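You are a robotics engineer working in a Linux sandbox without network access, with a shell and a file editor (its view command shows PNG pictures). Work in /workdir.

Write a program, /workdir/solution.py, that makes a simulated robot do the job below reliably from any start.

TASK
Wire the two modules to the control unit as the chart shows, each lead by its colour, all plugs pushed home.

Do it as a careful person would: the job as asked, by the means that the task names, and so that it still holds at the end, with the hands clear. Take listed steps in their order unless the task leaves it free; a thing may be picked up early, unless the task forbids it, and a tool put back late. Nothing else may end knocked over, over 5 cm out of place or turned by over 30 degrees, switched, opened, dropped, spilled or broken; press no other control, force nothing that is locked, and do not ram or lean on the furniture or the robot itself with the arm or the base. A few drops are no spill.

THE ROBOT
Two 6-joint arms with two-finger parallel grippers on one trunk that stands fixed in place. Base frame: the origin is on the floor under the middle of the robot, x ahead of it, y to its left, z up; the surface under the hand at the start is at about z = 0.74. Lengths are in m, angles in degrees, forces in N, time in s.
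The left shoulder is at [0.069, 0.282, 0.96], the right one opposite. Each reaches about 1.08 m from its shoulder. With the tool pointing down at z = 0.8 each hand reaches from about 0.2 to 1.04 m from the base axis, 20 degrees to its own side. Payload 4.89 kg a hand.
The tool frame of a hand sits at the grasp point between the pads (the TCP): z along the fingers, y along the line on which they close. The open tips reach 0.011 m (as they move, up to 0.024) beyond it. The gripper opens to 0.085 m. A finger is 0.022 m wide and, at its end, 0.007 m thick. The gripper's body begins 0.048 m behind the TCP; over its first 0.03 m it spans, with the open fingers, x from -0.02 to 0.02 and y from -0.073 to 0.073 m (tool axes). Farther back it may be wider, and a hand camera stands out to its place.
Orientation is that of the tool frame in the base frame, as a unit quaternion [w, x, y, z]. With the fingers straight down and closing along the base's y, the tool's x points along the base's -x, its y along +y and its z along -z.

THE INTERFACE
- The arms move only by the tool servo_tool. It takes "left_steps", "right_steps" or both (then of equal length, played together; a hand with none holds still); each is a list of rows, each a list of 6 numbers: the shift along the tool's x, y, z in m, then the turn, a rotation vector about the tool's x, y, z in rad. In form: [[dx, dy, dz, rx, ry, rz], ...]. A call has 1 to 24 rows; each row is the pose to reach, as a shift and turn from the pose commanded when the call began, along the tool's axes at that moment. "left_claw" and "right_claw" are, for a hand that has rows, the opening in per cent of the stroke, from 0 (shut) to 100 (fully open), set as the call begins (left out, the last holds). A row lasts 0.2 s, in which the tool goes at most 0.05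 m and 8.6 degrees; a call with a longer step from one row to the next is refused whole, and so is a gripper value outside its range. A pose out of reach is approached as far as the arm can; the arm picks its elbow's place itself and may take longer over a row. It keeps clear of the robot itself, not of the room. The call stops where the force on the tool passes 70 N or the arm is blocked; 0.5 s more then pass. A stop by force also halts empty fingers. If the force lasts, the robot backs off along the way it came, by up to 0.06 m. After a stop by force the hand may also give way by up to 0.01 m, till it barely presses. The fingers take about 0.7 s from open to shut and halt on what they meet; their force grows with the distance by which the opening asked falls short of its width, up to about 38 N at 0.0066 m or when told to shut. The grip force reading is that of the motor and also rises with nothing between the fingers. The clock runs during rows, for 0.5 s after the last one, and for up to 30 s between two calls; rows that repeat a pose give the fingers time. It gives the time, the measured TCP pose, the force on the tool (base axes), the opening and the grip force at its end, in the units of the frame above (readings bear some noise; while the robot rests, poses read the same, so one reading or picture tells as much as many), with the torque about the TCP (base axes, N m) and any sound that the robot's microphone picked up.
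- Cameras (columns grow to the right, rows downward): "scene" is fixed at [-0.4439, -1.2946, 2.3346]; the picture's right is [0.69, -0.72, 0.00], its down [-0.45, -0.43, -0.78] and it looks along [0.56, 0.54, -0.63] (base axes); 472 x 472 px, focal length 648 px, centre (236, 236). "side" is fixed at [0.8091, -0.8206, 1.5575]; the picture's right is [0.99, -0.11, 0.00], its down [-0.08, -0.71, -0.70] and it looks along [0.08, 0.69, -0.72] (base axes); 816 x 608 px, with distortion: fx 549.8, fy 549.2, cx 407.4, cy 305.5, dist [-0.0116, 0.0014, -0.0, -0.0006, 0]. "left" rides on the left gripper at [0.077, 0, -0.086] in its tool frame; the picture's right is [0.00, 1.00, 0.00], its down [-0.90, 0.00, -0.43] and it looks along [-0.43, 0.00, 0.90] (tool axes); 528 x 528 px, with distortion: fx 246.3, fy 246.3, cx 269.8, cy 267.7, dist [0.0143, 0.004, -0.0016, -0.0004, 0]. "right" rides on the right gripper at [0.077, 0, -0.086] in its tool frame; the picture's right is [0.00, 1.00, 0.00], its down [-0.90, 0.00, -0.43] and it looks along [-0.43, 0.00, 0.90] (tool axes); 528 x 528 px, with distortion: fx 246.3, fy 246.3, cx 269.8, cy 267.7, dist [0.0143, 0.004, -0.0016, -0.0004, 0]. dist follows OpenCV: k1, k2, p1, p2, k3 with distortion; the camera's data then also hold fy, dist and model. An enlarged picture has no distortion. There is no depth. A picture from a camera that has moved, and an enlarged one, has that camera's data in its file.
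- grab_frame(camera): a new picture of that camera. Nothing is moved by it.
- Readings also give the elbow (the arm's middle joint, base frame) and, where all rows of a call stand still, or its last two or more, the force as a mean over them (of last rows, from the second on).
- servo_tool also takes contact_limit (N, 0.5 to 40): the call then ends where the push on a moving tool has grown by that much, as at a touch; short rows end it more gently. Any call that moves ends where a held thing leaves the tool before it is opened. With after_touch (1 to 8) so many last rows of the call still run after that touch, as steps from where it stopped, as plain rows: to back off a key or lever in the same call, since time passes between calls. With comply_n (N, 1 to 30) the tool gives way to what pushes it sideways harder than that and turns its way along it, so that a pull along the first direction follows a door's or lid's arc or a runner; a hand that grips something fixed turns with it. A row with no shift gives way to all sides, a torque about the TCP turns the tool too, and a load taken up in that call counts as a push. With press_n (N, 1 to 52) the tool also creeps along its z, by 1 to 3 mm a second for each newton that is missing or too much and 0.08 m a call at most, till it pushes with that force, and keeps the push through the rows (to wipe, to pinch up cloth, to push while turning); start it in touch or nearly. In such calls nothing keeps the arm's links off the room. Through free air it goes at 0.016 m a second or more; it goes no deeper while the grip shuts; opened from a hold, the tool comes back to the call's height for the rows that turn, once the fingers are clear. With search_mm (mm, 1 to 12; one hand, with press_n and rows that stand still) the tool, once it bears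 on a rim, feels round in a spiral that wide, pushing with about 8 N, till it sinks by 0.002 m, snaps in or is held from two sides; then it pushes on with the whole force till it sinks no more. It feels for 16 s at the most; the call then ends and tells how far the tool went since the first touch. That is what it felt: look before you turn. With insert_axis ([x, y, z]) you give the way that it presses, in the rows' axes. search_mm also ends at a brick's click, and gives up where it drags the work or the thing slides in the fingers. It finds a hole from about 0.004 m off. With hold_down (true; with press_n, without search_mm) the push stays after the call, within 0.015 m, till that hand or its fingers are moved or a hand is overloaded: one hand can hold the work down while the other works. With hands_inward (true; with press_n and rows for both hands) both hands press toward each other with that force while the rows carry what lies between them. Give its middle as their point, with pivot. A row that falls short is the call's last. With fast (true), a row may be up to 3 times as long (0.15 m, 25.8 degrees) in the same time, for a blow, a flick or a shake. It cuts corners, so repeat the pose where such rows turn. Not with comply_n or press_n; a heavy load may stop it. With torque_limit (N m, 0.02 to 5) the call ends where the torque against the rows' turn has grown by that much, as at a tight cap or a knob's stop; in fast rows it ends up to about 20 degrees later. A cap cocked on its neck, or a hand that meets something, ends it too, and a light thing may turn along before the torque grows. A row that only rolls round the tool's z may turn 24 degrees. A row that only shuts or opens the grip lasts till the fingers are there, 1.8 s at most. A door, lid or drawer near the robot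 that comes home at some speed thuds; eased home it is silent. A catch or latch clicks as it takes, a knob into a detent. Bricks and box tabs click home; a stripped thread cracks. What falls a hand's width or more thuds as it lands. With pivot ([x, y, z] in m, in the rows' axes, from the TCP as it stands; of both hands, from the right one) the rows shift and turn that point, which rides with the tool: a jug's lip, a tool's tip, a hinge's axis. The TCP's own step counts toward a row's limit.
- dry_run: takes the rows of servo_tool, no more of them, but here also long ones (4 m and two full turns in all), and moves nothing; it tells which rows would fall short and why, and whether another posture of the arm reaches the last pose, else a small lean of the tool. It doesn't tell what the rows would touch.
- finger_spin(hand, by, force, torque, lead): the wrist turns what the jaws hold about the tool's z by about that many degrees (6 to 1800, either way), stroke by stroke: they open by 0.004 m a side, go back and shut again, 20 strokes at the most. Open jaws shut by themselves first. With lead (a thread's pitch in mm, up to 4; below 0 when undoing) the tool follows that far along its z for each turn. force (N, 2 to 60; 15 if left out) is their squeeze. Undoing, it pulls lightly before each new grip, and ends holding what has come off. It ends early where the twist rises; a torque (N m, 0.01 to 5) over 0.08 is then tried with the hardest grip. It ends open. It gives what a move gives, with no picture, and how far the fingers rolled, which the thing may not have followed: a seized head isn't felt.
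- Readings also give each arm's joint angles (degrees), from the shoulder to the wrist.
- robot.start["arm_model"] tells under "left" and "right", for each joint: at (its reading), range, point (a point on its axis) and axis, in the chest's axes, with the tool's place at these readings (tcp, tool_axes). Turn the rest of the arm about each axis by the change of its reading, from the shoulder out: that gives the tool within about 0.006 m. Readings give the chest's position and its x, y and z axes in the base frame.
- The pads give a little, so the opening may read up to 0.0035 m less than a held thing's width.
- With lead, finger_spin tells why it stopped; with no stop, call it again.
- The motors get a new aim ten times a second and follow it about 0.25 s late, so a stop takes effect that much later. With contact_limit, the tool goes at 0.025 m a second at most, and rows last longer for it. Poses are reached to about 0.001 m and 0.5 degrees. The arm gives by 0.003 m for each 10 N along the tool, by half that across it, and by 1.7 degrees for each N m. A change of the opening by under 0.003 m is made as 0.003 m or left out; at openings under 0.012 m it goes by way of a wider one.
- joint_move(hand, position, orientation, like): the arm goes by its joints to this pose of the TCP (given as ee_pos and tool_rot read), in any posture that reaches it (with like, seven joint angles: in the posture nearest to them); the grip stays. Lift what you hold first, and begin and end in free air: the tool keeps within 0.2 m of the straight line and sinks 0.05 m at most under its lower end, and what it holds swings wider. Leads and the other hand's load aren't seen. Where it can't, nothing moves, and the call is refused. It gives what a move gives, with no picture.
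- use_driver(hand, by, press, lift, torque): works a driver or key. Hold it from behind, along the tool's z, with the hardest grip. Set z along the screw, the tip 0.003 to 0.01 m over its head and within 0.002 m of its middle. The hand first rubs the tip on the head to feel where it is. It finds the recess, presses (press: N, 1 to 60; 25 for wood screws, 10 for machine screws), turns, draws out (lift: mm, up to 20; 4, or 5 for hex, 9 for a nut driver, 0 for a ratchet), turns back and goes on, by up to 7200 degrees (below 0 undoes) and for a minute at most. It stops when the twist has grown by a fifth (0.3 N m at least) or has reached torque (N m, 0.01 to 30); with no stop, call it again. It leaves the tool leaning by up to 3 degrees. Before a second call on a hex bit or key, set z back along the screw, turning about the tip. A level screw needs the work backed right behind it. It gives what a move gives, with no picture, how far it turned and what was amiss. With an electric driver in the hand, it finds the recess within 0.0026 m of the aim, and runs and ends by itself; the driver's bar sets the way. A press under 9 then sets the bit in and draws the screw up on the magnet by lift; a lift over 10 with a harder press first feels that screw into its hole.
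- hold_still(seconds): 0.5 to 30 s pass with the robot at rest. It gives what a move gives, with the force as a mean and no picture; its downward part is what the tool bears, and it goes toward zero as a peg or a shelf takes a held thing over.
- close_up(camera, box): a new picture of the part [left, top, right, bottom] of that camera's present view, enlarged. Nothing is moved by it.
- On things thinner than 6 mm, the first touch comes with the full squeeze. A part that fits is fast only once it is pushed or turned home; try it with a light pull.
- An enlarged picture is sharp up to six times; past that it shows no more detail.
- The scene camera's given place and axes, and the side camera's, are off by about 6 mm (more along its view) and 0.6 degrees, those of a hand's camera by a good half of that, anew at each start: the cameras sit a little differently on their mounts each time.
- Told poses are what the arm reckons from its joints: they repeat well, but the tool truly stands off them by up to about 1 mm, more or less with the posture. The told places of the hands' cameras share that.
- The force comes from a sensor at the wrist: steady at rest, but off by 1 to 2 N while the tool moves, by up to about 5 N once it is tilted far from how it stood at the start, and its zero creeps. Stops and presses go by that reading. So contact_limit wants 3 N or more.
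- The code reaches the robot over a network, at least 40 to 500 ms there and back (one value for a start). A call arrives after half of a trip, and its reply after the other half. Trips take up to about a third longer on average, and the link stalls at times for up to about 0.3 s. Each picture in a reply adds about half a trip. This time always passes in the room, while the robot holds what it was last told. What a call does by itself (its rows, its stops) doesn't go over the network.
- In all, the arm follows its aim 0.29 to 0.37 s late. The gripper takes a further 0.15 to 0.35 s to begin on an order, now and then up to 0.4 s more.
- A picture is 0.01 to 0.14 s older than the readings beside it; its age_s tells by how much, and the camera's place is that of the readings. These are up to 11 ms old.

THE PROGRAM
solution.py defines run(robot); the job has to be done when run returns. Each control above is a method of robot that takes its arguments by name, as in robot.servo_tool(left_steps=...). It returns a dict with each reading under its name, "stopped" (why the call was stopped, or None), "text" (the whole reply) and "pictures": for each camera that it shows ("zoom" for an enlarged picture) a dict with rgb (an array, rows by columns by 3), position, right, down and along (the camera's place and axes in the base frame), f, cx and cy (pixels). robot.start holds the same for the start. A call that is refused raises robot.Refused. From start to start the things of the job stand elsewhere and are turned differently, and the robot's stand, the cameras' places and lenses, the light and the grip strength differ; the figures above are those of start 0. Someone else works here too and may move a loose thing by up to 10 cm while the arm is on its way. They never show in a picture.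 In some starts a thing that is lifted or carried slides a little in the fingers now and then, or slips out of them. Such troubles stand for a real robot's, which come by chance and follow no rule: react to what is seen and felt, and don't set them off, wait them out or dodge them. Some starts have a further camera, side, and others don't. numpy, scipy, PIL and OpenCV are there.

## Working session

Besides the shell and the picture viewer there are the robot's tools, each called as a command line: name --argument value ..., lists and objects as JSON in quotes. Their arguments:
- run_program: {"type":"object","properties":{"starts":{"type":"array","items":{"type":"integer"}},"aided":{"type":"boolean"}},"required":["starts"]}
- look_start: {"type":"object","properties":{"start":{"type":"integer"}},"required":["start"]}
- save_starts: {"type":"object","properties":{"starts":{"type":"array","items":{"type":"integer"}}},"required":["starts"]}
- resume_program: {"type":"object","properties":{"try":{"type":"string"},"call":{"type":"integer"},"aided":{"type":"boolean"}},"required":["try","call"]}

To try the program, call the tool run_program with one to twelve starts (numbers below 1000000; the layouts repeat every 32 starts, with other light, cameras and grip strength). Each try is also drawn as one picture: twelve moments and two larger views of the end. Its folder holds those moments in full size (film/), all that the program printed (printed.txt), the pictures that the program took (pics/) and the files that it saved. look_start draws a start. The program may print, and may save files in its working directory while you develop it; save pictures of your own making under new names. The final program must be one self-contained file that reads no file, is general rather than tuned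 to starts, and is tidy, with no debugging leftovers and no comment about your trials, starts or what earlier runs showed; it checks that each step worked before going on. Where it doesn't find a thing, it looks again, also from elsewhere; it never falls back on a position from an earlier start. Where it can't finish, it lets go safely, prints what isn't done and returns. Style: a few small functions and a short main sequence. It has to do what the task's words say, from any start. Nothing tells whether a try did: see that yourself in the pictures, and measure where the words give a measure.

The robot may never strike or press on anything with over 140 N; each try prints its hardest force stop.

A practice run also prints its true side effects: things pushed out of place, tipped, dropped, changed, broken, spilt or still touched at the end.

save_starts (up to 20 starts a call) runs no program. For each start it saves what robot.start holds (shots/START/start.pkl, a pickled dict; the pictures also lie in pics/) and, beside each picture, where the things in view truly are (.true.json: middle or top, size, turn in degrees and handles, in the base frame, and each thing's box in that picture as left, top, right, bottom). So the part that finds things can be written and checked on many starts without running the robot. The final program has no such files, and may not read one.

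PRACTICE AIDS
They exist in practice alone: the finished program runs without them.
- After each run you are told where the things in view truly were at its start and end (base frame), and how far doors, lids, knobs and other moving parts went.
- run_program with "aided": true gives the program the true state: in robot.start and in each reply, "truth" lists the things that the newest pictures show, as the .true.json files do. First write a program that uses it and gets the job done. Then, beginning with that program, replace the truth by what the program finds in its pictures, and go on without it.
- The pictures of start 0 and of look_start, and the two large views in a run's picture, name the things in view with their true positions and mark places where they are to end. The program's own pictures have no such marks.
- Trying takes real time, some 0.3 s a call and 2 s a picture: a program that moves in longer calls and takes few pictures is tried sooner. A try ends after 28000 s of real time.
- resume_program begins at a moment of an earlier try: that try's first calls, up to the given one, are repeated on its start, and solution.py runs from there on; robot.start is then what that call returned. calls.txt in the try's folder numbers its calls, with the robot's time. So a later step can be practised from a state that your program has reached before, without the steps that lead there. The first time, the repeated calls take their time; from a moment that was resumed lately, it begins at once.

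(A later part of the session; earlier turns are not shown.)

```bash
cd /workdir; ls; wc -l src/* solution.py; cat build.py; cat src/1_base.py
```

```text
__pycache__
build.py
lib.py
montage.py
pics
runs
shots
solution.py
src
start0
tmp
   128 src/1_base.py
   335 src/2_vision.py
   363 src/3_robot.py
   734 src/4_job.py
    75 src/dev.txt
    38 src/hooks.txt
  1635 solution.py
  3308 total
import sys,glob
s=''.join(open(f).read() for f in sorted(glob.glob('/workdir/src/[0-9]*.py')))
if 'final' in sys.argv:
    s=''.join(l for l in s.splitlines(True) if '# DEV' not in l)
else:
    s+=open('/workdir/src/dev.txt').read()
if 'hooks' in sys.argv: s+=open('/workdir/src/hooks.txt').read()
open('/workdir/solution.py','w').write(s)
compile(s,'solution.py','exec')
"""Wires two battery modules to their control unit as the chart on the bench shows.

The hand cameras find the boxes by their socket labels and the plugs by their colour.
The long leads are first laid out of the way, then the leads are plugged in, one by one.
"""
from itertools import product

import cv2
import numpy as np
from scipy.ndimage import map_coordinates
from scipy.optimize import least_squares, linear_sum_assignment
from scipy.spatial import KDTree
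from scipy.spatial.transform import Rotation

LEFT, RIGHT = 1, -1

# The chart: each lead's colour and the sockets of its left and right end.
CHART = [("red", ("A", "+"), ("unit", "+")),
         ("black", ("unit", "-"), ("B", "-")),
         ("orange", ("A", "-"), ("B", "+")),
         ("blue", ("A", "OUT"), ("B", "IN")),
         ("blue", ("A", "IN"), ("unit", "LINK"))]
SHORT_LEADS = {"red": LEFT, "black": RIGHT}  # and the side of the boxes on which they are sought first

# A box's frame: the origin on the bench under the middle of its face, x into the box, y to the left.
BENCH = 0.74
MODULE = {"IN": (0.0683, "blue"), "OUT": (0.02277, "blue"), "+": (-0.02277, "red"), "-": (-0.0683, "black")}
UNIT = {"+": (0.0506, "red"), "LINK": (0.0, "blue"), "-": (-0.0506, "black")}
LABELS = {"A": MODULE, "unit": UNIT, "B": MODULE}
BOX_SIZE = {"A": (0.2, 0.203, 0.093), "unit": (0.2, 0.172, 0.093), "B": (0.2, 0.203, 0.093)}
SOCKET_HEIGHT = 0.0422
FRONT_LABEL = np.array([[0, 0, 0.057], [0, 0.01722, 0], [0, 0, 0.02783]])  # middle and half sides
TOP_LABEL = np.array([[0.0212, 0, 0.093], [0, 0.01722, 0], [0.0152, 0, 0]])

# A plug's frame: the origin in the middle of its body, x along its nose.
BODY = np.array([0.015, 0.0085, 0.008])  # half sizes
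ON_ITS_SIDE = BODY[[0, 2, 1]]
NARROW = 0.0163  # a grip under this width holds a plug on its side
ROUNDING = 0.0022
BOOT = np.array([[-0.015, 0.005], [-0.025, 0.0031]])  # place and radius of its two ends
NOSE = {"blue": 0.013, "red": 0.010, "orange": 0.010, "black": 0.010}
CABLE = 0.006
LENGTH = {"blue": 0.572, "orange": 0.572, "red": 0.35, "black": 0.35}  # from plug to plug

# The gripper.
FINGER_TIP, FINGER_HALF_WIDTH, STROKE = 0.0237, 0.011, 0.0853
PINCH = 0.022  # the opening round a cable
ROOM = 0.0125  # what a finger's middle keeps from the axis of a plug beside it
GUARD = 10  # the force at which a hand that carries a lead stops
TRAVEL_HEIGHT = BENCH + 0.165


class Retry(Exception):
    """A step didn't work and may be tried again."""


class Caught(Retry):
    """A hand met resistance on its way and has gone back."""


# ---------------------------------------------------------------- poses (4 x 4 matrices)

def pose(position=(0, 0, 0), yaw=0.0, pitch=0.0, roll=0.0):
    result = np.eye(4)
    result[:3, :3] = Rotation.from_euler("ZYX", [yaw, pitch, roll], degrees=True).as_matrix()
    result[:3, 3] = position
    return result


def twist(vector):
    """The pose of a shift and a rotation vector."""
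    result = pose(vector[:3])
    result[:3, :3] = Rotation.from_rotvec(vector[3:]).as_matrix()
    return result


def untwist(frame):
    return np.r_[frame[:3, 3], Rotation.from_matrix(frame[:3, :3]).as_rotvec()]


def inverse(frame):
    return np.linalg.inv(frame)


def apply(frame, points):
    return np.asarray(points) @ frame[:3, :3].T + frame[:3, 3]


def placed(frame, position):
    result = frame.copy()
    result[:3, 3] = position
    return result


def tool_down(position=(0, 0, 0), yaw=0.0, tilt=0.0):
    """A tool that points down and leans its fingers by tilt toward yaw, with its camera behind."""
    return pose(position, yaw, 180 - tilt)


def raised(frame, height):
    return pose((0, 0, height)) @ frame


def heading(frame):
    return bearings(frame[:2, 0])


def apart(a, b):
    """The level distance between two poses."""
    return np.linalg.norm(a[:2, 3] - b[:2, 3])


def unit(vectors):
    return vectors / np.linalg.norm(vectors, axis=-1, keepdims=True)


def directions(degrees):
    return np.stack([np.cos(np.radians(degrees)), np.sin(np.radians(degrees))], -1)


def bearings(vectors):
    return np.degrees(np.arctan2(vectors[..., 1], vectors[..., 0]))


def grid(*axes):
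    return np.array(list(product(*axes)), float)
```

```bash
cd /workdir; cat src/2_vision.py
```

```text
# ---------------------------------------------------------------- pictures

class View:
    """A picture of a hand camera. The mount error is how that camera sits off its told place."""

    def __init__(self, picture, mount_error, gripper=()):
        self.rgb = picture["rgb"].astype(np.float32)
        self.lens = picture
        self.mount_error = mount_error
        self.gripper = list(gripper)  # the corners of its parts
        self.told = pose(picture["position"])
        self.told[:3, :3] = np.column_stack([picture["right"], picture["down"], picture["along"]])

    @property
    def pose(self):
        return self.told @ twist(self.mount_error)

    def pixels(self, points, frame=None):
        """Where points fall in the picture; the frame takes them into the camera's."""
        seen = apply(inverse(self.pose) if frame is None else frame, points)
        x, y = np.moveaxis(seen[..., :2] / np.maximum(seen[..., 2:], 0.01), -1, 0)
        k1, k2, p1, p2, k3 = self.lens.get("dist", np.zeros(5))
        r2 = np.minimum(x * x + y * y, 3)
        stretch = 1 + r2 * (k1 + r2 * (k2 + r2 * k3))
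        u = x * stretch + 2 * p1 * x * y + p2 * (r2 + 2 * x * x)
        v = y * stretch + 2 * p2 * x * y + p1 * (r2 + 2 * y * y)
        return np.stack([self.lens["f"] * u + self.lens["cx"],
                         self.lens.get("fy", self.lens["f"]) * v + self.lens["cy"]], -1)

    def colours(self, pixels):
        """The colours at these pixels, NaN outside of the picture."""
        where = [pixels[..., 1] - 0.5, pixels[..., 0] - 0.5]
        return np.stack([map_coordinates(self.rgb[..., k], where, order=1, cval=np.nan) for k in range(3)], -1)

    def clear_of(self, things):
        """Which pixels show neither the gripper nor these things, each given by its corners."""
        clear = np.ones(self.rgb.shape[:2], np.uint8)
        for corners in self.gripper + things:
            cv2.fillConvexPoly(clear, cv2.convexHull(np.clip(self.pixels(corners), -9000, 9000).astype(np.int32)), 0)
        return clear

    def shows_lead(self, points, colours=("blue", "orange", "red")):
        """Which of these points appear in the colour of a lead."""
        seen = self.colours(self.pixels(points))
        return np.any([painted(seen, colour) for colour in colours], axis=0)

    def point_at(self, pixel, height):
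        """Where the line of sight through a pixel meets a level plane."""
        camera = self.pose
        ray = camera[:3, :3] @ [pixel[0] - self.lens["cx"], pixel[1] - self.lens["cy"], self.lens["f"]]
        return camera[:3, 3] + ray * (height - camera[2, 3]) / ray[2]


def strength(rgb, colour):
    """A channel in which that colour stands out from grey."""
    r, g, b = np.moveaxis(rgb, -1, 0)
    return {"blue": b - r, "red": r - g, "orange": r - b, "black": -(r + g + b) / 3}[colour]


def painted(rgb, colour, grey=150):
    """Which pixels have that colour; black is judged against the brightness of grey."""
    r, g, b = np.moveaxis(rgb, -1, 0)
    return {"blue": (b - r > 0.4 * b + 8) & (b > g),
            "red": (r - g > 0.45 * r + 8) & (g - b < 0.13 * r + 4),
            "orange": (r - b > 0.45 * r + 8) & (g - b > 0.17 * r + 4) & (g < 0.83 * r),
            "black": rgb.max(-1) < 0.48 * grey}[colour]


# ---------------------------------------------------------------- fitting outlines to pictures

def find_edges(view, frame, outline, reach):
    """Looks across an outline for the edges of its paint.

    An outline holds points, their tangents, their outward directions and their colours.
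    Returns the points whose edge was seen, the edges' pixels, their normals and the metres per pixel.
    """
    points, tangents, outwards, colours = outline
    pixels = view.pixels(points, frame)
    along = view.pixels(points + 1e-4 * tangents, frame) - pixels
    normals = unit(along[:, ::-1] * [1, -1] + 1e-9)
    normals *= np.sign(((view.pixels(points + 1e-4 * outwards, frame) - pixels) * normals).sum(1))[:, None]
    scale = max(apply(frame, points)[:, 2].mean(), 0.05) / view.lens["f"]
    steps = np.arange(-reach / scale - 4, reach / scale + 4, 0.5)
    profiles = view.colours(pixels[:, None] + steps[:, None] * normals[:, None])
    found, offsets = np.zeros(len(points), bool), np.zeros(len(points))
    for colour in set(colours):
        rows = np.flatnonzero(colours == colour)
        level = strength(profiles[rows], colour)
        inside, outside = profiles[rows, :-10], profiles[rows, 10:]
        drop = np.nan_to_num(level[:, :-10] - level[:, 10:])
        drop *= painted(inside, colour, 1.4 * outside.mean(-1))
        best = (drop * (1 - 0.4 * np.abs(steps[5:-5] / steps[0]))).argmax(1)
        window = best[:, None] + np.arange(11)
        slopes = np.clip(-np.diff(np.nan_to_num(np.take_along_axis(level, window, 1))), 1e-3, None) ** 2
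        offsets[rows] = (slopes * (steps[window[:, :-1]] + 0.25)).sum(1) / slopes.sum(1)
        found[rows] = drop[np.arange(len(rows)), best] > (18 if colour == "black" else 30)
    return points[found], (pixels + offsets[:, None] * normals)[found], normals[found], scale


def fit(sights, spread, reaches, starts=None):
    """Adjusts values, about zero within their spread, till the outlines lie on their edges.

    A sight is a view, a function from the values to the thing's pose in that camera's frame
    and a function from that pose to the thing's outline. Starts are poses at which the edges are sought first.
    Returns the values and, for each sight, the share of the outline that matches.
    """
    def misses(values):
        return [((view.pixels(points, frame(values)) - pixels) * normals).sum(1) * scale
                for (view, frame, _), (points, pixels, normals, scale) in zip(sights, edges)]

    def residuals(scaled):
        off = np.concatenate(misses(scaled * spread)) / (reach / 6)
        return np.r_[off if starts else np.sign(off) * np.sqrt(np.log1p(off ** 2)), scaled]

    scaled = np.zeros(len(spread))
    for reach in reaches:
        frames = starts or [frame(scaled * spread) for _, frame, _ in sights]
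        outlines = [outline(frame) for (_, _, outline), frame in zip(sights, frames)]
        edges = [find_edges(sight[0], frame, outline, reach) for sight, frame, outline in zip(sights, frames, outlines)]
        scaled, starts = least_squares(residuals, scaled, method="lm", max_nfev=6 * len(spread) + 6).x, None
    shares = [(np.abs(off) < max(0.0002, 0.7 * edge[3])).sum() / len(outline[0])
              for off, edge, outline in zip(misses(scaled * spread), edges, outlines)]
    return scaled * spread, shares


# ---------------------------------------------------------------- boxes

def label_outline(name):
    """The outline of the socket labels on a box's face and top."""
    rows = []
    for (y, colour), (middle, across, up) in product(LABELS[name].values(), (FRONT_LABEL, TOP_LABEL)):
        for out, along in ((across, up), (-across, up), (up, across), (-up, across)):
            rows += [(middle + [0, y, 0] + out + t * along, unit(along), unit(out), colour)
                     for t in np.linspace(-0.85, 0.85, 9)]
    return tuple(np.array(column) for column in zip(*rows))


def box_guesses(view, name):
    """Poses of a box that would explain a red patch in the picture, the best first."""
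    points, _, outwards, colours = label_outline(name)
    count, _, stats, middles = cv2.connectedComponentsWithStats(painted(view.rgb, "red").astype(np.uint8))
    guesses = []
    for patch in np.flatnonzero(stats[1:count, cv2.CC_STAT_AREA] > 120) + 1:
        for label, yaw, dy in product((FRONT_LABEL, TOP_LABEL), range(-30, 31, 5), (-0.004, 0, 0.004)):
            middle = view.point_at(middles[patch], BENCH + label[0, 2])
            box = pose(middle, yaw) @ pose(-label[0] - [0, LABELS[name]["+"][0] + dy, 0])
            inside, outside = (view.colours(view.pixels(apply(box, points + d * outwards))) for d in (-0.004, 0.004))
            score = sum((painted(inside, c) & ~painted(outside, c))[colours == c].sum() for c in set(colours))
            guesses.append((score, box))
    return [box for _, box in sorted(guesses, key=lambda guess: -guess[0])]


def fit_box(view, name, guess, reaches=(0.005, 0.003, 0.0015, 0.001)):
    """A box's pose as that view shows it, and how well it matches."""
    def moved(values):
        return guess @ twist(np.r_[values[:3], 0, 0, values[3]])

    outline, to_camera = label_outline(name), inverse(view.pose)
    sight = (view, lambda values: to_camera @ moved(values), lambda _: outline)
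    values, shares = fit([sight], np.array([0.01, 0.01, 0.001, 0.05]), reaches)
    return moved(values), shares[0]


def calibrate(boxes, sightings, mount_errors):
    """Refines the boxes' poses and the cameras' mount errors, in place; tells how well each sighting matches.

    A sighting is a view, a box's name and the pose that this view alone gives for it.
    """
    def box(values, name):
        x, y, yaw = values[12:].reshape(-1, 3)[list(boxes).index(name)]
        return placed(boxes[name], [*boxes[name][:2, 3], BENCH]) @ twist([x, y, 0, 0, 0, yaw])

    def sight(view, name):
        start = 0 if view.mount_error is mount_errors[0] else 6
        outline = label_outline(name)
        return view, lambda values: inverse(view.told @ twist(values[start:start + 6])) @ box(values, name), \
            lambda _: outline

    sights = [sight(view, name) for view, name, _ in sightings]
    spread = np.r_[([0.004] * 3 + [0.007] * 3) * 2, [0.01, 0.01, 0.05] * len(boxes)]
    starts = [inverse(view.pose) @ seen for view, _, seen in sightings]
    values, shares = fit(sights, spread, (0.003, 0.003, 0.0015, 0.0015), starts)
    boxes.update({name: box(values, name) for name in boxes})
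    mount_errors[0][:], mount_errors[1][:] = values[:6], values[6:12]
    return shares


# ---------------------------------------------------------------- plugs

# How far a plug may be off a guess, in its own frame: shifts, then roll, pitch and yaw.
LYING = (0.004, 0.004, 0.0007, 0.03, 0.03, 0.2)
ANYHOW = (0.004, 0.004, 0.004, 0.2, 0.2, 0.2)
HELD = (0.002, 0.001, 0.002, 0.008, 0.008, 0.008)
SLIPPED = (0.004, 0.001, 0.004, 0.008, 0.1, 0.008)
SEATED = (0.004, 0.0005, 0.0005, 0.02, 0.02, 0.02)


def plug_outline(frame, colour, body=BODY, held=False):
    """The silhouette of a plug's body and boot; the frame is its pose in the camera's.

    The long sides of a held plug lie in the shade of the pads and are left out.
    """
    eye, core, axes, rows = inverse(frame)[:3, 3], body - ROUNDING, np.eye(3), []
    for axis, first, second in product(range(held, 3), (-1, 1), (-1, 1)):
        faces = np.array([first * axes[(axis + 1) % 3], second * axes[(axis + 2) % 3]])
        corner = faces.sum(0) * core
        if np.prod(faces @ (eye - corner) + 1e-9) < 0:
            out = unit(np.cross(axes[axis], eye - corner))
            out *= np.sign(out @ faces.sum(0))
            near_end = corner[0] * eye[0] > core[0] ** 2
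            hidden = 0 if not near_end else 0.6 if corner[0] < 0 else 0.9  # behind the boot or the nose
            rows += [(corner + t * core * axes[axis] + ROUNDING * out, axes[axis], out, colour)
                     for t in np.linspace(-0.95, 0.95, 12) if abs(t) > hidden]
    for side, t in product((-1, 1), (0.35, 0.55, 0.75)):
        x, radius = BOOT[0] + t * (BOOT[1] - BOOT[0])
        out = side * unit(np.cross(axes[0], eye))
        rows.append((x * axes[0] + radius * out, axes[0], out, colour))
    return tuple(np.array(column) for column in zip(*rows))


def fit_plug(view, colour, guess, spread, body=BODY, held=False):
    """A plug's pose as that view shows it, and how well it matches."""
    seen = inverse(view.pose) @ guess
    sight = (view, lambda values: seen @ twist(values), lambda frame: plug_outline(frame, colour, body, held))
    values, shares = fit([sight], np.array(spread), (0.004, 0.002, 0.001, 0.0006))
    return guess @ twist(values), shares[0]


def best_of(fits):
    return max(fits, key=lambda result: result[1], default=(None, 0))


def plug_guess(view, mask, colour, middle):
    """The flat-lying plug near that point which explains a mask best."""
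    def inked(points):
        u, v = np.moveaxis(np.clip(view.pixels(points), 0, len(mask) - 1).astype(int), -1, 0)
        return mask[v, u].mean(-1)

    shifts = grid(*[(-0.005, -0.0025, 0, 0.0025, 0.005)] * 2, [0])[:, None]
    tail, nose = grid(np.linspace(-0.034, -0.018, 6), [0], [0]), grid([0.023, 0.028], [-0.003, 0.003], [0])
    best = (-np.inf, None)
    for yaw in range(0, 360, 10):
        plug = pose(middle, yaw)
        points, _, outwards, _ = plug_outline(inverse(view.pose) @ plug, colour)
        inside, outside, on_tail, on_nose = (inked(apply(plug, part) + shifts) for part in
                                             (points - 0.002 * outwards, points + 0.002 * outwards, tail, nose))
        scores = inside - outside + 0.4 * on_tail - 0.2 * on_nose
        if scores.max() > best[0]:
            best = scores.max(), placed(plug, middle + shifts[scores.argmax(), 0])
    return best


def level_plane(area, height):
    """Points a millimetre apart over an area (x and y ranges)."""
    xs, ys = (np.arange(low, high, 0.001) for low, high in area)
    return np.stack(np.meshgrid(xs, ys, [height], indexing="ij"), -1)[:, :, 0]


def spot_plugs(view, colour, area, hidden):
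    """The plugs of a colour that lie in an area (x and y ranges), each with how well it matches.

    Hidden lists the corners of things that are to be left out.
    """
    plane = level_plane(area, BENCH + BODY[2])
    if min(plane.shape[:2]) < 20:
        return []
    clear, pixels = view.clear_of(hidden), (view.pixels(plane) - 0.5).astype(np.float32)
    on_bench = cv2.remap(clear, pixels, None, cv2.INTER_NEAREST) > 0
    if not on_bench.any():
        return []
    grey = np.median(cv2.remap(view.rgb, pixels, None, cv2.INTER_NEAREST)[on_bench])
    mask = (painted(view.rgb, colour, grey) * clear).astype(np.float32)
    own = (cv2.remap(mask, pixels, None, cv2.INTER_LINEAR) > 0.4).astype(np.uint8)
    others = view.shows_lead(plane, {"blue", "orange", "red"} - {colour}).astype(np.uint8)
    covered = cv2.morphologyEx(own, cv2.MORPH_CLOSE, np.ones((10, 10))) & cv2.dilate(others, np.ones((5, 5)))
    from_above = np.pad(own | covered, 1)
    thickness = cv2.GaussianBlur(cv2.distanceTransform(from_above, cv2.DIST_L2, 5)[1:-1, 1:-1], (0, 0), 2)
    plugs = []
    for _ in range(12):
        row, column = np.unravel_index(thickness.argmax(), thickness.shape)
        if thickness[row, column] < 5:
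            break
        cv2.circle(thickness, (int(column), int(row)), 17 + int(thickness[row, column]) // 2, 0, -1)
        score, guess = plug_guess(view, mask, colour, plane[row, column])
        if score > 0.55:
            plug, share = fit_plug(view, colour, guess, LYING)
            if share > 0.4 and all(apart(plug, other) > 0.014 for other, _ in plugs):
                plugs.append((plug, share))
    return plugs


def spot_cables(view, points, hidden):
    """For each colour, which of these points show it. Hidden lists the corners of things to be left out."""
    pixels = view.pixels(points)
    seen, (u, v) = view.colours(pixels), np.clip(pixels, 0, len(view.rgb) - 1).astype(int).T
    clear = view.clear_of(hidden)[v, u] > 0
    grey = 0.75 * np.nanmedian(seen[clear]) if clear.any() else 0
    return {colour: painted(seen, colour, grey) & clear for colour in NOSE}


def trace_cable(plug, own, cables):
    """Places (x, y) a centimetre apart along a lead, from its plug on.

    Own and cables are the places that show its colour and any colour: it may run under other leads.
    """
    own, cables = KDTree(own), KDTree(cables)
    path, course = list(apply(plug, grid((0, -0.01, -0.02), [0], [0]))[:, :2]), heading(plug) + 180
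    turns = np.arange(-28, 29, 4)
    while len(path) < 30:
        rays = path[-1] + directions(course + turns)[:, None] * np.linspace(0.003, 0.024, 12)[:, None]
        on_own, on_any = (np.exp(-(tree.query(rays)[0] / 0.002) ** 2).mean(1) for tree in (own, cables))
        scores = on_own + 0.5 * on_any - 0.003 * np.abs(turns)
        if scores.max() < 0.3:
            break
        course += turns[scores.argmax()]
        path.append(path[-1] + 0.01 * directions(course))


def spot_overhang(view, colour, edge, y):
    """Where a lead leaves the bench without coming back: a pose on it that heads outward, or None."""
    plane = level_plane(((edge - 0.15, edge + 0.05), (y - 0.25, y + 0.25)), BENCH + CABLE / 2)
    mask = cv2.morphologyEx(view.shows_lead(plane, [colour]).astype(np.uint8), cv2.MORPH_CLOSE, np.ones((5, 5)))
    count, parts = cv2.connectedComponents(mask[:175])
    for part in range(1, count):
        own = parts == part
        crossings = cv2.connectedComponents(own[-1:].astype(np.uint8))[0] - 1
        if crossings == 1 and own[:145].any() and not own[:, [0, -1]].any():
            point = plane[174][own[-1]].mean(0)
            near = plane[(mask > 0) & (np.linalg.norm(plane - point, axis=-1) < 0.02)] - point
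            along = np.linalg.svd(near, full_matrices=False)[2][0]
            return pose(point, bearings(along * -np.sign(along[0])))
    return None
```

```bash
cd /workdir; cat src/3_robot.py
```

```text
# ---------------------------------------------------------------- hands

class Hand:
    """An arm with its gripper and camera."""

    def __init__(self, robot, side):
        self.robot, self.side = robot, side
        self.name = "left" if side == LEFT else "right"
        self.shoulder = np.add(robot.start["chest position"], robot.start["arm_model"][self.name]["point"][0])
        self.mount_error = np.zeros(6)
        self.plug = None  # the held plug's pose in the tool frame
        self.other = None
        self.read(robot.start)
        self.camera = View(robot.start["pictures"][self.name], self.mount_error)
        self.mount = inverse(self.pose) @ self.camera.told

    def read(self, reply):
        w, x, y, z = reply[self.name + "_tool_rot"]
        self.pose = twist(np.r_[reply[self.name + "_ee_pos"], Rotation.from_quat([x, y, z, w]).as_rotvec()])
        self.force = np.array(reply[self.name + "_contact_force"])
        self.width = reply[self.name + "_grip_width"]
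        self.snapped = "snap" in reply["text"]
        self.moment = np.array(reply[self.name + "_moment"])  # DEV

    def play(self, rows, opening=None, **options):
        """One call of rows; tells why it was stopped, if it was."""
        options = {key: value for key, value in options.items() if value is not None}
        options[self.name + "_steps"] = [[float(value) for value in row] for row in rows]
        if opening is not None:
            options[self.name + "_claw"] = min(100.0, 100 * opening / STROKE)
        try:
            reply = self.robot.servo_tool(**options)
        except self.robot.Refused as refusal:
            raise Retry(f"a move was refused: {refusal}") from None
        self.read(reply)
        self.other.read(reply)
        if reply["stopped"]: note("   STOP", self.name, reply["stopped"][:60], self.force)  # DEV
        return reply["stopped"]

    def follow(self, path, opening=None, **options):
        """Plays a path of tool poses; tells why it was stopped, if it was."""
        for first in range(0, len(path), 24):
            here = inverse(self.pose)
            stopped = self.play([untwist(here @ frame) for frame in path[first:first + 24]], opening, **options)
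            if stopped:
                return stopped
        return None

    def move(self, *goals, opening=None, step=0.045, **options):
        """Goes through these tool poses in free air, and back again if something holds the hand."""
        path = [self.pose]
        for goal in goals:
            path += poses_between(path[-1], goal, step)
        stopped = self.follow(path[1:], opening, **options)
        if "force" in (stopped or "") or np.linalg.norm(self.force) > 15:
            reached = int(np.argmin([np.linalg.norm(frame - self.pose) for frame in path]))
            note("   CAUGHT", self.name, self.force, reached, len(path))  # DEV
            self.follow(path[reached::-1])
            raise Caught(f"the {self.name} hand was caught on its way")
        if stopped or np.linalg.norm(self.pose[:3, 3] - path[-1][:3, 3]) > 0.008:
            raise Retry(stopped or f"the {self.name} arm fell short of its goal")

    def feel_to(self, goal):
        """Goes slowly to a pose nearby, and no further than to a touch."""
        if self.follow(poses_between(self.pose, goal, 0.01), contact_limit=4):
            self.shift([0, 0, 0.001])

    def shift(self, offset, **options):
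        """Shifts the commanded pose by an offset in base axes; tells why it was stopped, if it was."""
        count = int(np.linalg.norm(offset) / 0.02) + 1
        local = self.pose[:3, :3].T @ offset
        return self.play([np.r_[local * min(1, (k + 1) / count), 0, 0, 0] for k in range(count + 1)], **options)

    def travel(self, goal, opening=None):
        """Goes to a pose over the top of everything on the bench, unless it is close by."""
        way = untwist(inverse(self.pose) @ goal)
        if apart(self.pose, goal) < 0.04 and np.linalg.norm(way[3:]) < 0.4:
            if np.abs(way).max() > 0.003:
                self.move(goal, opening=opening)
            return
        up = [placed(frame, [*frame[:2, 3], max(frame[2, 3], TRAVEL_HEIGHT)]) for frame in (self.pose, goal)]
        if self.pose[2, 3] < TRAVEL_HEIGHT - 0.03 and opening is not None and opening > self.width + 0.02:
            self.move(up[0])
        self.move(*up, goal, opening=opening)

    def go(self, goal, opening=None):
        """Travels to a pose after the other hand has made room."""
        self.make_room(goal)
        self.travel(goal, opening)

    def make_room(self, goal):
        if self.other.plug is None and self.side * (goal[1, 3] - self.other.pose[1, 3]) < 0.45:
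            self.other.park()

    def grip(self, opening):
        self.play([np.zeros(6)] * 3, opening)

    def park(self):
        self.travel(tool_down((0.55, 0.5 * self.side, BENCH + 0.27)))

    def look(self, point=None, radius=0.0):
        """A picture: the whole one, or enlarged to a radius round a point."""
        if point is None:
            picture = self.robot.grab_frame(camera=self.name)["pictures"][self.name]
        else:
            to_camera = inverse(self.pose @ self.mount @ twist(self.mount_error))
            size = len(self.camera.rgb)
            half = np.clip(self.camera.lens["f"] * radius / max(apply(to_camera, point)[2], 0.05), size / 12, size / 2)
            middle = np.clip(self.camera.pixels(point, to_camera), half, size - half)
            box = [float(value) for value in (*(middle - half), *(middle + half))]
            picture = self.robot.close_up(camera=self.name, box=box)["pictures"]["zoom"]
        return View(picture, self.mount_error, [apply(self.pose, part) for part in gripper_parts(self.width)])

    def aimed_at(self, point, distance, yaw, tilt):
        """The tool pose that has a point at that distance, a little above the middle of the picture."""
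        tool = tool_down(yaw=yaw, tilt=tilt)
        return placed(tool, point - apply(tool @ self.mount, [0, -0.15 * distance, distance]))

    def reaches(self, tool):
        """Whether the arm takes that pose with a bent elbow and with room at the wrist."""
        wrist = apply(tool, [0, 0, -0.242]) - self.shoulder
        offset = 0.134  # of the wrist from the plane of the arm
        pan = np.arctan2(wrist[1], wrist[0]) + self.side * np.arcsin(offset / max(np.hypot(*wrist[:2]), offset))
        forearm_end = wrist - 0.1 * unit(np.cross(tool[:3, 2], [-np.sin(pan), np.cos(pan), 0]))
        return forearm_end @ forearm_end < 0.803 ** 2 + offset ** 2 and abs(tool_yaw(tool) - np.degrees(pan)) < 160


def tool_yaw(tool):
    return np.degrees(np.arctan2(-tool[0, 1], tool[1, 1]))


def poses_between(start, goal, step):
    """Tool poses from start to goal; the wrist turns the way that keeps clear of its end stops."""
    yaws = tool_yaw(start), tool_yaw(goal)
    first, last = (pose(yaw=-yaw) @ placed(frame, 0) for yaw, frame in zip(yaws, (start, goal)))
    lean, shift = untwist(inverse(first) @ last), goal[:3, 3] - start[:3, 3]
    turn = abs(yaws[1] - yaws[0]) + np.degrees(np.linalg.norm(lean))
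    count = int(np.ceil(max(np.linalg.norm(shift) / step, turn / 7.5, 1e-6)))
    return [pose(start[:3, 3] + t * shift, yaws[0] + t * (yaws[1] - yaws[0])) @ first @ twist(t * lean)
            for t in np.arange(1, count + 1) / count]


def gripper_points(opening):
    """Points on the outside of the gripper, in the tool frame; the first eight are the fingertips'."""
    sections = [(FINGER_TIP, 0.011, opening / 2), (FINGER_TIP, 0.011, opening / 2 + 0.0075),
                (0.004, 0.011, opening / 2 + 0.011), (-0.012, 0.014, opening / 2 + 0.019),
                (-0.028, 0.018, opening / 2 + 0.036), (-0.055, 0.02, 0.068), (-0.075, 0.022, 0.07),
                (-0.085, 0.04, 0.045)]
    parts = [grid((-x, x), (-y, y), [z]) for z, x, y in sections]
    camera = grid((0.06, 0.11), (-0.022, 0.022), (-0.075, -0.12))
    socket_block = grid([-0.065], (-0.025, 0.025), (-0.08, -0.14))
    return np.concatenate(parts + [camera, socket_block])


def gripper_parts(opening):
    """The corners of the gripper's pads, links and body, as they hide things from its camera."""
    inner, tip = opening / 2 - 0.001, FINGER_TIP - 0.012 * (opening / STROKE) ** 3
    pad = np.r_[grid((-0.012, 0.011), (inner, inner + 0.01), [tip]),
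                grid((-0.012, 0.012), (inner, inner + 0.016), [tip - 0.04])]
    links = np.r_[grid((-0.02, 0.012), (inner - 0.003, inner + 0.025), [tip - 0.035]),
                  grid((-0.03, 0.018), (0.015, 0.075), [-0.055])]
    body = grid((-0.03, 0.01), (-0.06, 0.06), (-0.048, -0.07))
    return [pad, links, pad * [1, -1, 1], links * [1, -1, 1], body]


# ---------------------------------------------------------------- the bench

class End:
    """One end of a lead: where its plug was seen or is sought, and the socket that it goes to."""

    def __init__(self, colour, side, box, socket):
        self.colour, self.side, self.box, self.socket = colour, side, box, socket
        self.pose = self.other = self.hand = None
        self.seen = self.home = False
        self.layer = 0  # the higher, the later it was laid over other leads

    def __str__(self):
        return f"{self.colour} plug for {self.box} {self.socket}"

    @property
    def loose(self):
        return not self.home and self.hand is None

    @property
    def held(self):
        """The plug's pose in the fingers of its hand."""
        return self.hand.pose @ self.hand.plug

    def swap(self, twin):
        """Exchanges the plugs that are meant by two ends."""
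        self.pose, self.layer, twin.pose, twin.layer = twin.pose, twin.layer, self.pose, self.layer

    def seat(self, box):
        """The plug's pose when it is home in a box with that pose."""
        return box @ pose((-BODY[0], LABELS[self.box][self.socket][0], SOCKET_HEIGHT))


class Bench:
    """The hands and what they have seen."""

    def __init__(self, robot):
        self.hands = {side: Hand(robot, side) for side in (LEFT, RIGHT)}
        self.hands[LEFT].other, self.hands[RIGHT].other = self.hands[RIGHT], self.hands[LEFT]
        self.boxes, self.overviews, self.edge, self.leads = {}, {}, None, []
        for colour, left, right in CHART:
            ends = End(colour, LEFT, *left), End(colour, RIGHT, *right)
            ends[0].other, ends[1].other = ends[1], ends[0]
            self.leads.append(ends)
        self.ends = [end for lead in self.leads for end in lead]

    @property
    def middle(self):
        return (self.boxes["A"][1, 3] + self.boxes["B"][1, 3]) / 2

    def seat(self, end):
        return end.seat(self.boxes[end.box])

    def free_hands(self, near):
        """The empty hands, the one on the side of that pose first."""
        hands = [hand for hand in self.hands.values() if hand.plug is None]
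        return sorted(hands, key=lambda hand: -hand.side * (near[1, 3] - self.middle))

    def lying(self, but=None):
        """The loose plugs whose places are known."""
        return [end for end in self.ends if end.loose and end.seen and end is not but]

    def face(self, low, high):
        """The x of the foremost face between two values of y, or else of the nearest box."""
        gaps = {name: max(box[1, 3] - 0.1 - max(low, high), min(low, high) - box[1, 3] - 0.1, 0)
                for name, box in self.boxes.items()}
        return min(self.corners(name)[:, 0].min() for name in gaps if gaps[name] == min(gaps.values()))

    def corners(self, name, margin=0.0):
        depth, width, height = BOX_SIZE[name]
        return apply(self.boxes[name], grid((-margin, depth), (-width / 2 - margin, width / 2 + margin), (0, height)))

    def gap(self, points):
        """The least distance of these points from the boxes."""
        def from_box(name):
            depth, width, height = BOX_SIZE[name]
            beyond = np.abs(apply(inverse(self.boxes[name]), points) - [depth / 2, 0, 0]) - [depth / 2, width / 2, height]
            return np.linalg.norm(np.maximum(beyond, 0), axis=1).min()

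        return min(from_box(name) for name in self.boxes)

    def outside_bow(self, lead, places):
        """How far these places (x, y) lie outside the bow that a lead makes between its sockets."""
        left, right = (self.seat(end)[:2, 3] for end in lead)
        middle, half = (left + right) / 2, (left - right) / 2
        depth = np.sqrt(max(2 * (LENGTH[lead[0].colour] / np.pi) ** 2 - half @ half, 1e-4))
        angles = np.linspace(0, np.pi, 60)[:, None]
        bow = middle + np.cos(angles) * half - np.sin(angles) * [depth, 0]
        inside = np.hypot(np.minimum(places[:, 0] - middle[0], 0) / depth, (places[:, 1] - middle[1]) / half[1]) < 1
        return np.linalg.norm(places[:, None] - bow, axis=-1).min(1) * np.where(inside, -1, 1)


def search_box(boxes, view, name):
    """A box's pose in a view, or None. It has to stand in a row with the known boxes, as the modules look alike."""
    def in_row(box):
        return all(0.17 < (known[1, 3] - box[1, 3]) / (row.index(name) - row.index(other)) < 0.43
                   for other, known in boxes.items() if other != name)

    row = list(LABELS)
    box, share = best_of(fit_box(view, name, guess) for guess in list(filter(in_row, box_guesses(view, name)))[:4])
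    if share < 0.8: note("  search_box", name, None if box is None else show(box), round(share, 2))  # DEV
    return box if share > 0.35 else None


def find_boxes(bench):
    """Finds the three boxes, then looks at them from several sides to calibrate the cameras."""
    boxes, sightings = bench.boxes, []
    boxes.clear()
    for side, module in ((LEFT, "A"), (RIGHT, "B")):
        hand = bench.hands[side]
        hand.mount_error[:] = 0
        for x, y in product((0.85, 0.75, 0.95), (0.12, 0.25, 0.0)):
            hand.go(hand.aimed_at((x, side * y, BENCH + 0.06), 0.33, 0, 25), STROKE)
            view = hand.look()
            if "unit" not in boxes and (box := search_box(boxes, view, "unit")) is not None:
                boxes["unit"] = box
            if "unit" in boxes and (box := search_box(boxes, view, module)) is not None:
                boxes[module] = box
                break
        else:
            raise Retry(f"module {module} or the control unit wasn't found")
        for name, yaw, tilt in ((module, 35, 30), (module, 0, 10), (module, -35, 30), ("unit", -15 * side, 30)):
            middle = apply(boxes[name], (0, 0, 0.065))
            hand.go(hand.aimed_at(middle, 0.26, heading(boxes[name]) + yaw, tilt))
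            view = hand.look(middle, 0.12)
            if (box := search_box(boxes, view, name)) is not None:
                boxes[name] = box
                sightings.append((view, name, box))
    shares = calibrate(boxes, sightings, [hand.mount_error for hand in bench.hands.values()])
    note("calibrated", np.round(shares, 2), {n: show(b) for n, b in bench.boxes.items()}, [np.round(h.mount_error * 1000, 1) for h in bench.hands.values()])  # DEV
    if sum(share > 0.15 for share in shares) < 7:
        raise Retry("the views of the boxes don't agree")
    for end in bench.ends:
        x, y = (0.03, 0.44 * SHORT_LEADS[end.colour]) if end.colour in SHORT_LEADS else (-0.12, 0.29 * end.side)
        end.pose = pose((bench.face(-1, 1) + x, bench.middle + y, BENCH))


def find_edge(view, y):
    """The x of the bench's front edge: where the dark floor ends."""
    xs = np.arange(0.5, 0.72, 0.002)
    pixels = view.pixels(grid(xs, y + np.linspace(-0.1, 0.1, 21), [BENCH]))
    level = np.median(view.colours(pixels).mean(-1).reshape(len(xs), -1), axis=1)
    return xs[np.nan_to_num(level[3:] - level[:-3]).argmax() + 2]


def plugs_in(bench, view, colour, around, reach):
    """The loose plugs of a colour that a view shows within reach of a point."""
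    hidden = [bench.corners(name, 0.002) for name in bench.boxes]
    hidden += [apply(bench.seat(end), grid((-0.022, 0.015), (-0.01, 0.01), (-0.009, 0.009)))
               for end in bench.ends if end.home and end.colour == colour]
    front = bench.edge + 0.002 if colour == "black" else bench.edge - 0.02
    area = ((max(front, around[0] - reach), min(bench.face(-1, 1) + 0.28, around[0] + reach)),
            (max(bench.middle - 0.7, around[1] - reach), min(bench.middle + 0.7, around[1] + reach)))
    return spot_plugs(view, colour, area, hidden)


def match(bench, found, reach, least_share):
    """Tells for the loose ends which of the found plugs, listed by colour, is theirs."""
    matches = {}
    for colour, plugs in found.items():
        ends = [end for end in bench.ends if end.colour == colour and end.loose]
        plugs = [(plug, share) for plug, share in plugs if share > least_share]
        costs = np.reshape([np.sqrt(apart(end.pose, plug)) - 0.6 * share if apart(end.pose, plug) < reach else 9
                            for end in ends for plug, share in plugs], (len(ends), len(plugs)))
        matches.update({ends[row]: plugs[column][0] for row, column in zip(*linear_sum_assignment(costs))
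                        if costs[row, column] < 9})
    return matches


def survey(bench, wanted):
    """Looks over the bench, from more and more places, till these ends are seen. Returns those that weren't."""
    spots = [(hand, pose((bench.face(-1, 1) - x, bench.middle + side * y, BENCH)))
             for side, hand in bench.hands.items() if hand.plug is None
             for x, y in ((0.08, 0.27), (-0.06, 0.48), (0.05, 0.03), (0.17, 0.48), (0.19, 0.15))]
    found = {end.colour: [] for end in bench.ends if end.loose}
    missing, matches, looked = [end for end in wanted if end.loose], {}, []
    while missing and spots:
        spots.sort(key=lambda spot: min(apart(spot[1], end.pose) for end in missing))
        hand, spot = spots.pop(0)
        hand.go(hand.aimed_at(spot[:3, 3], 0.32, 0, 0), STROKE)
        view = hand.look()
        if hand not in looked:
            bench.overviews[hand.side] = view
        looked.append(hand)
        bench.edge = bench.edge or find_edge(view, spot[1, 3])
        for colour, plugs in found.items():
            plugs = sorted(plugs + plugs_in(bench, view, colour, spot[:3, 3], 0.32), key=lambda plug: -plug[1])
            found[colour] = [(plug, share) for k, (plug, share) in enumerate(plugs)
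                             if all(apart(plug, better) > 0.02 for better, _ in plugs[:k])]
        matches = match(bench, found, 0.22 + 0.03 * len(looked), max(0.45, 0.65 - 0.05 * len(looked)))
        missing = [end for end in wanted if end.loose and end not in matches]
    if missing:
        matches = match(bench, found, 2, 0.45)
    for end, plug in matches.items():
        end.pose, end.seen = plug, True
    note("survey", len(looked), [str(e) for e in missing], {c: [(show(p), round(s, 2)) for p, s in f] for c, f in found.items() if f})  # DEV
    return [end for end in wanted if end.loose and end not in matches]
```

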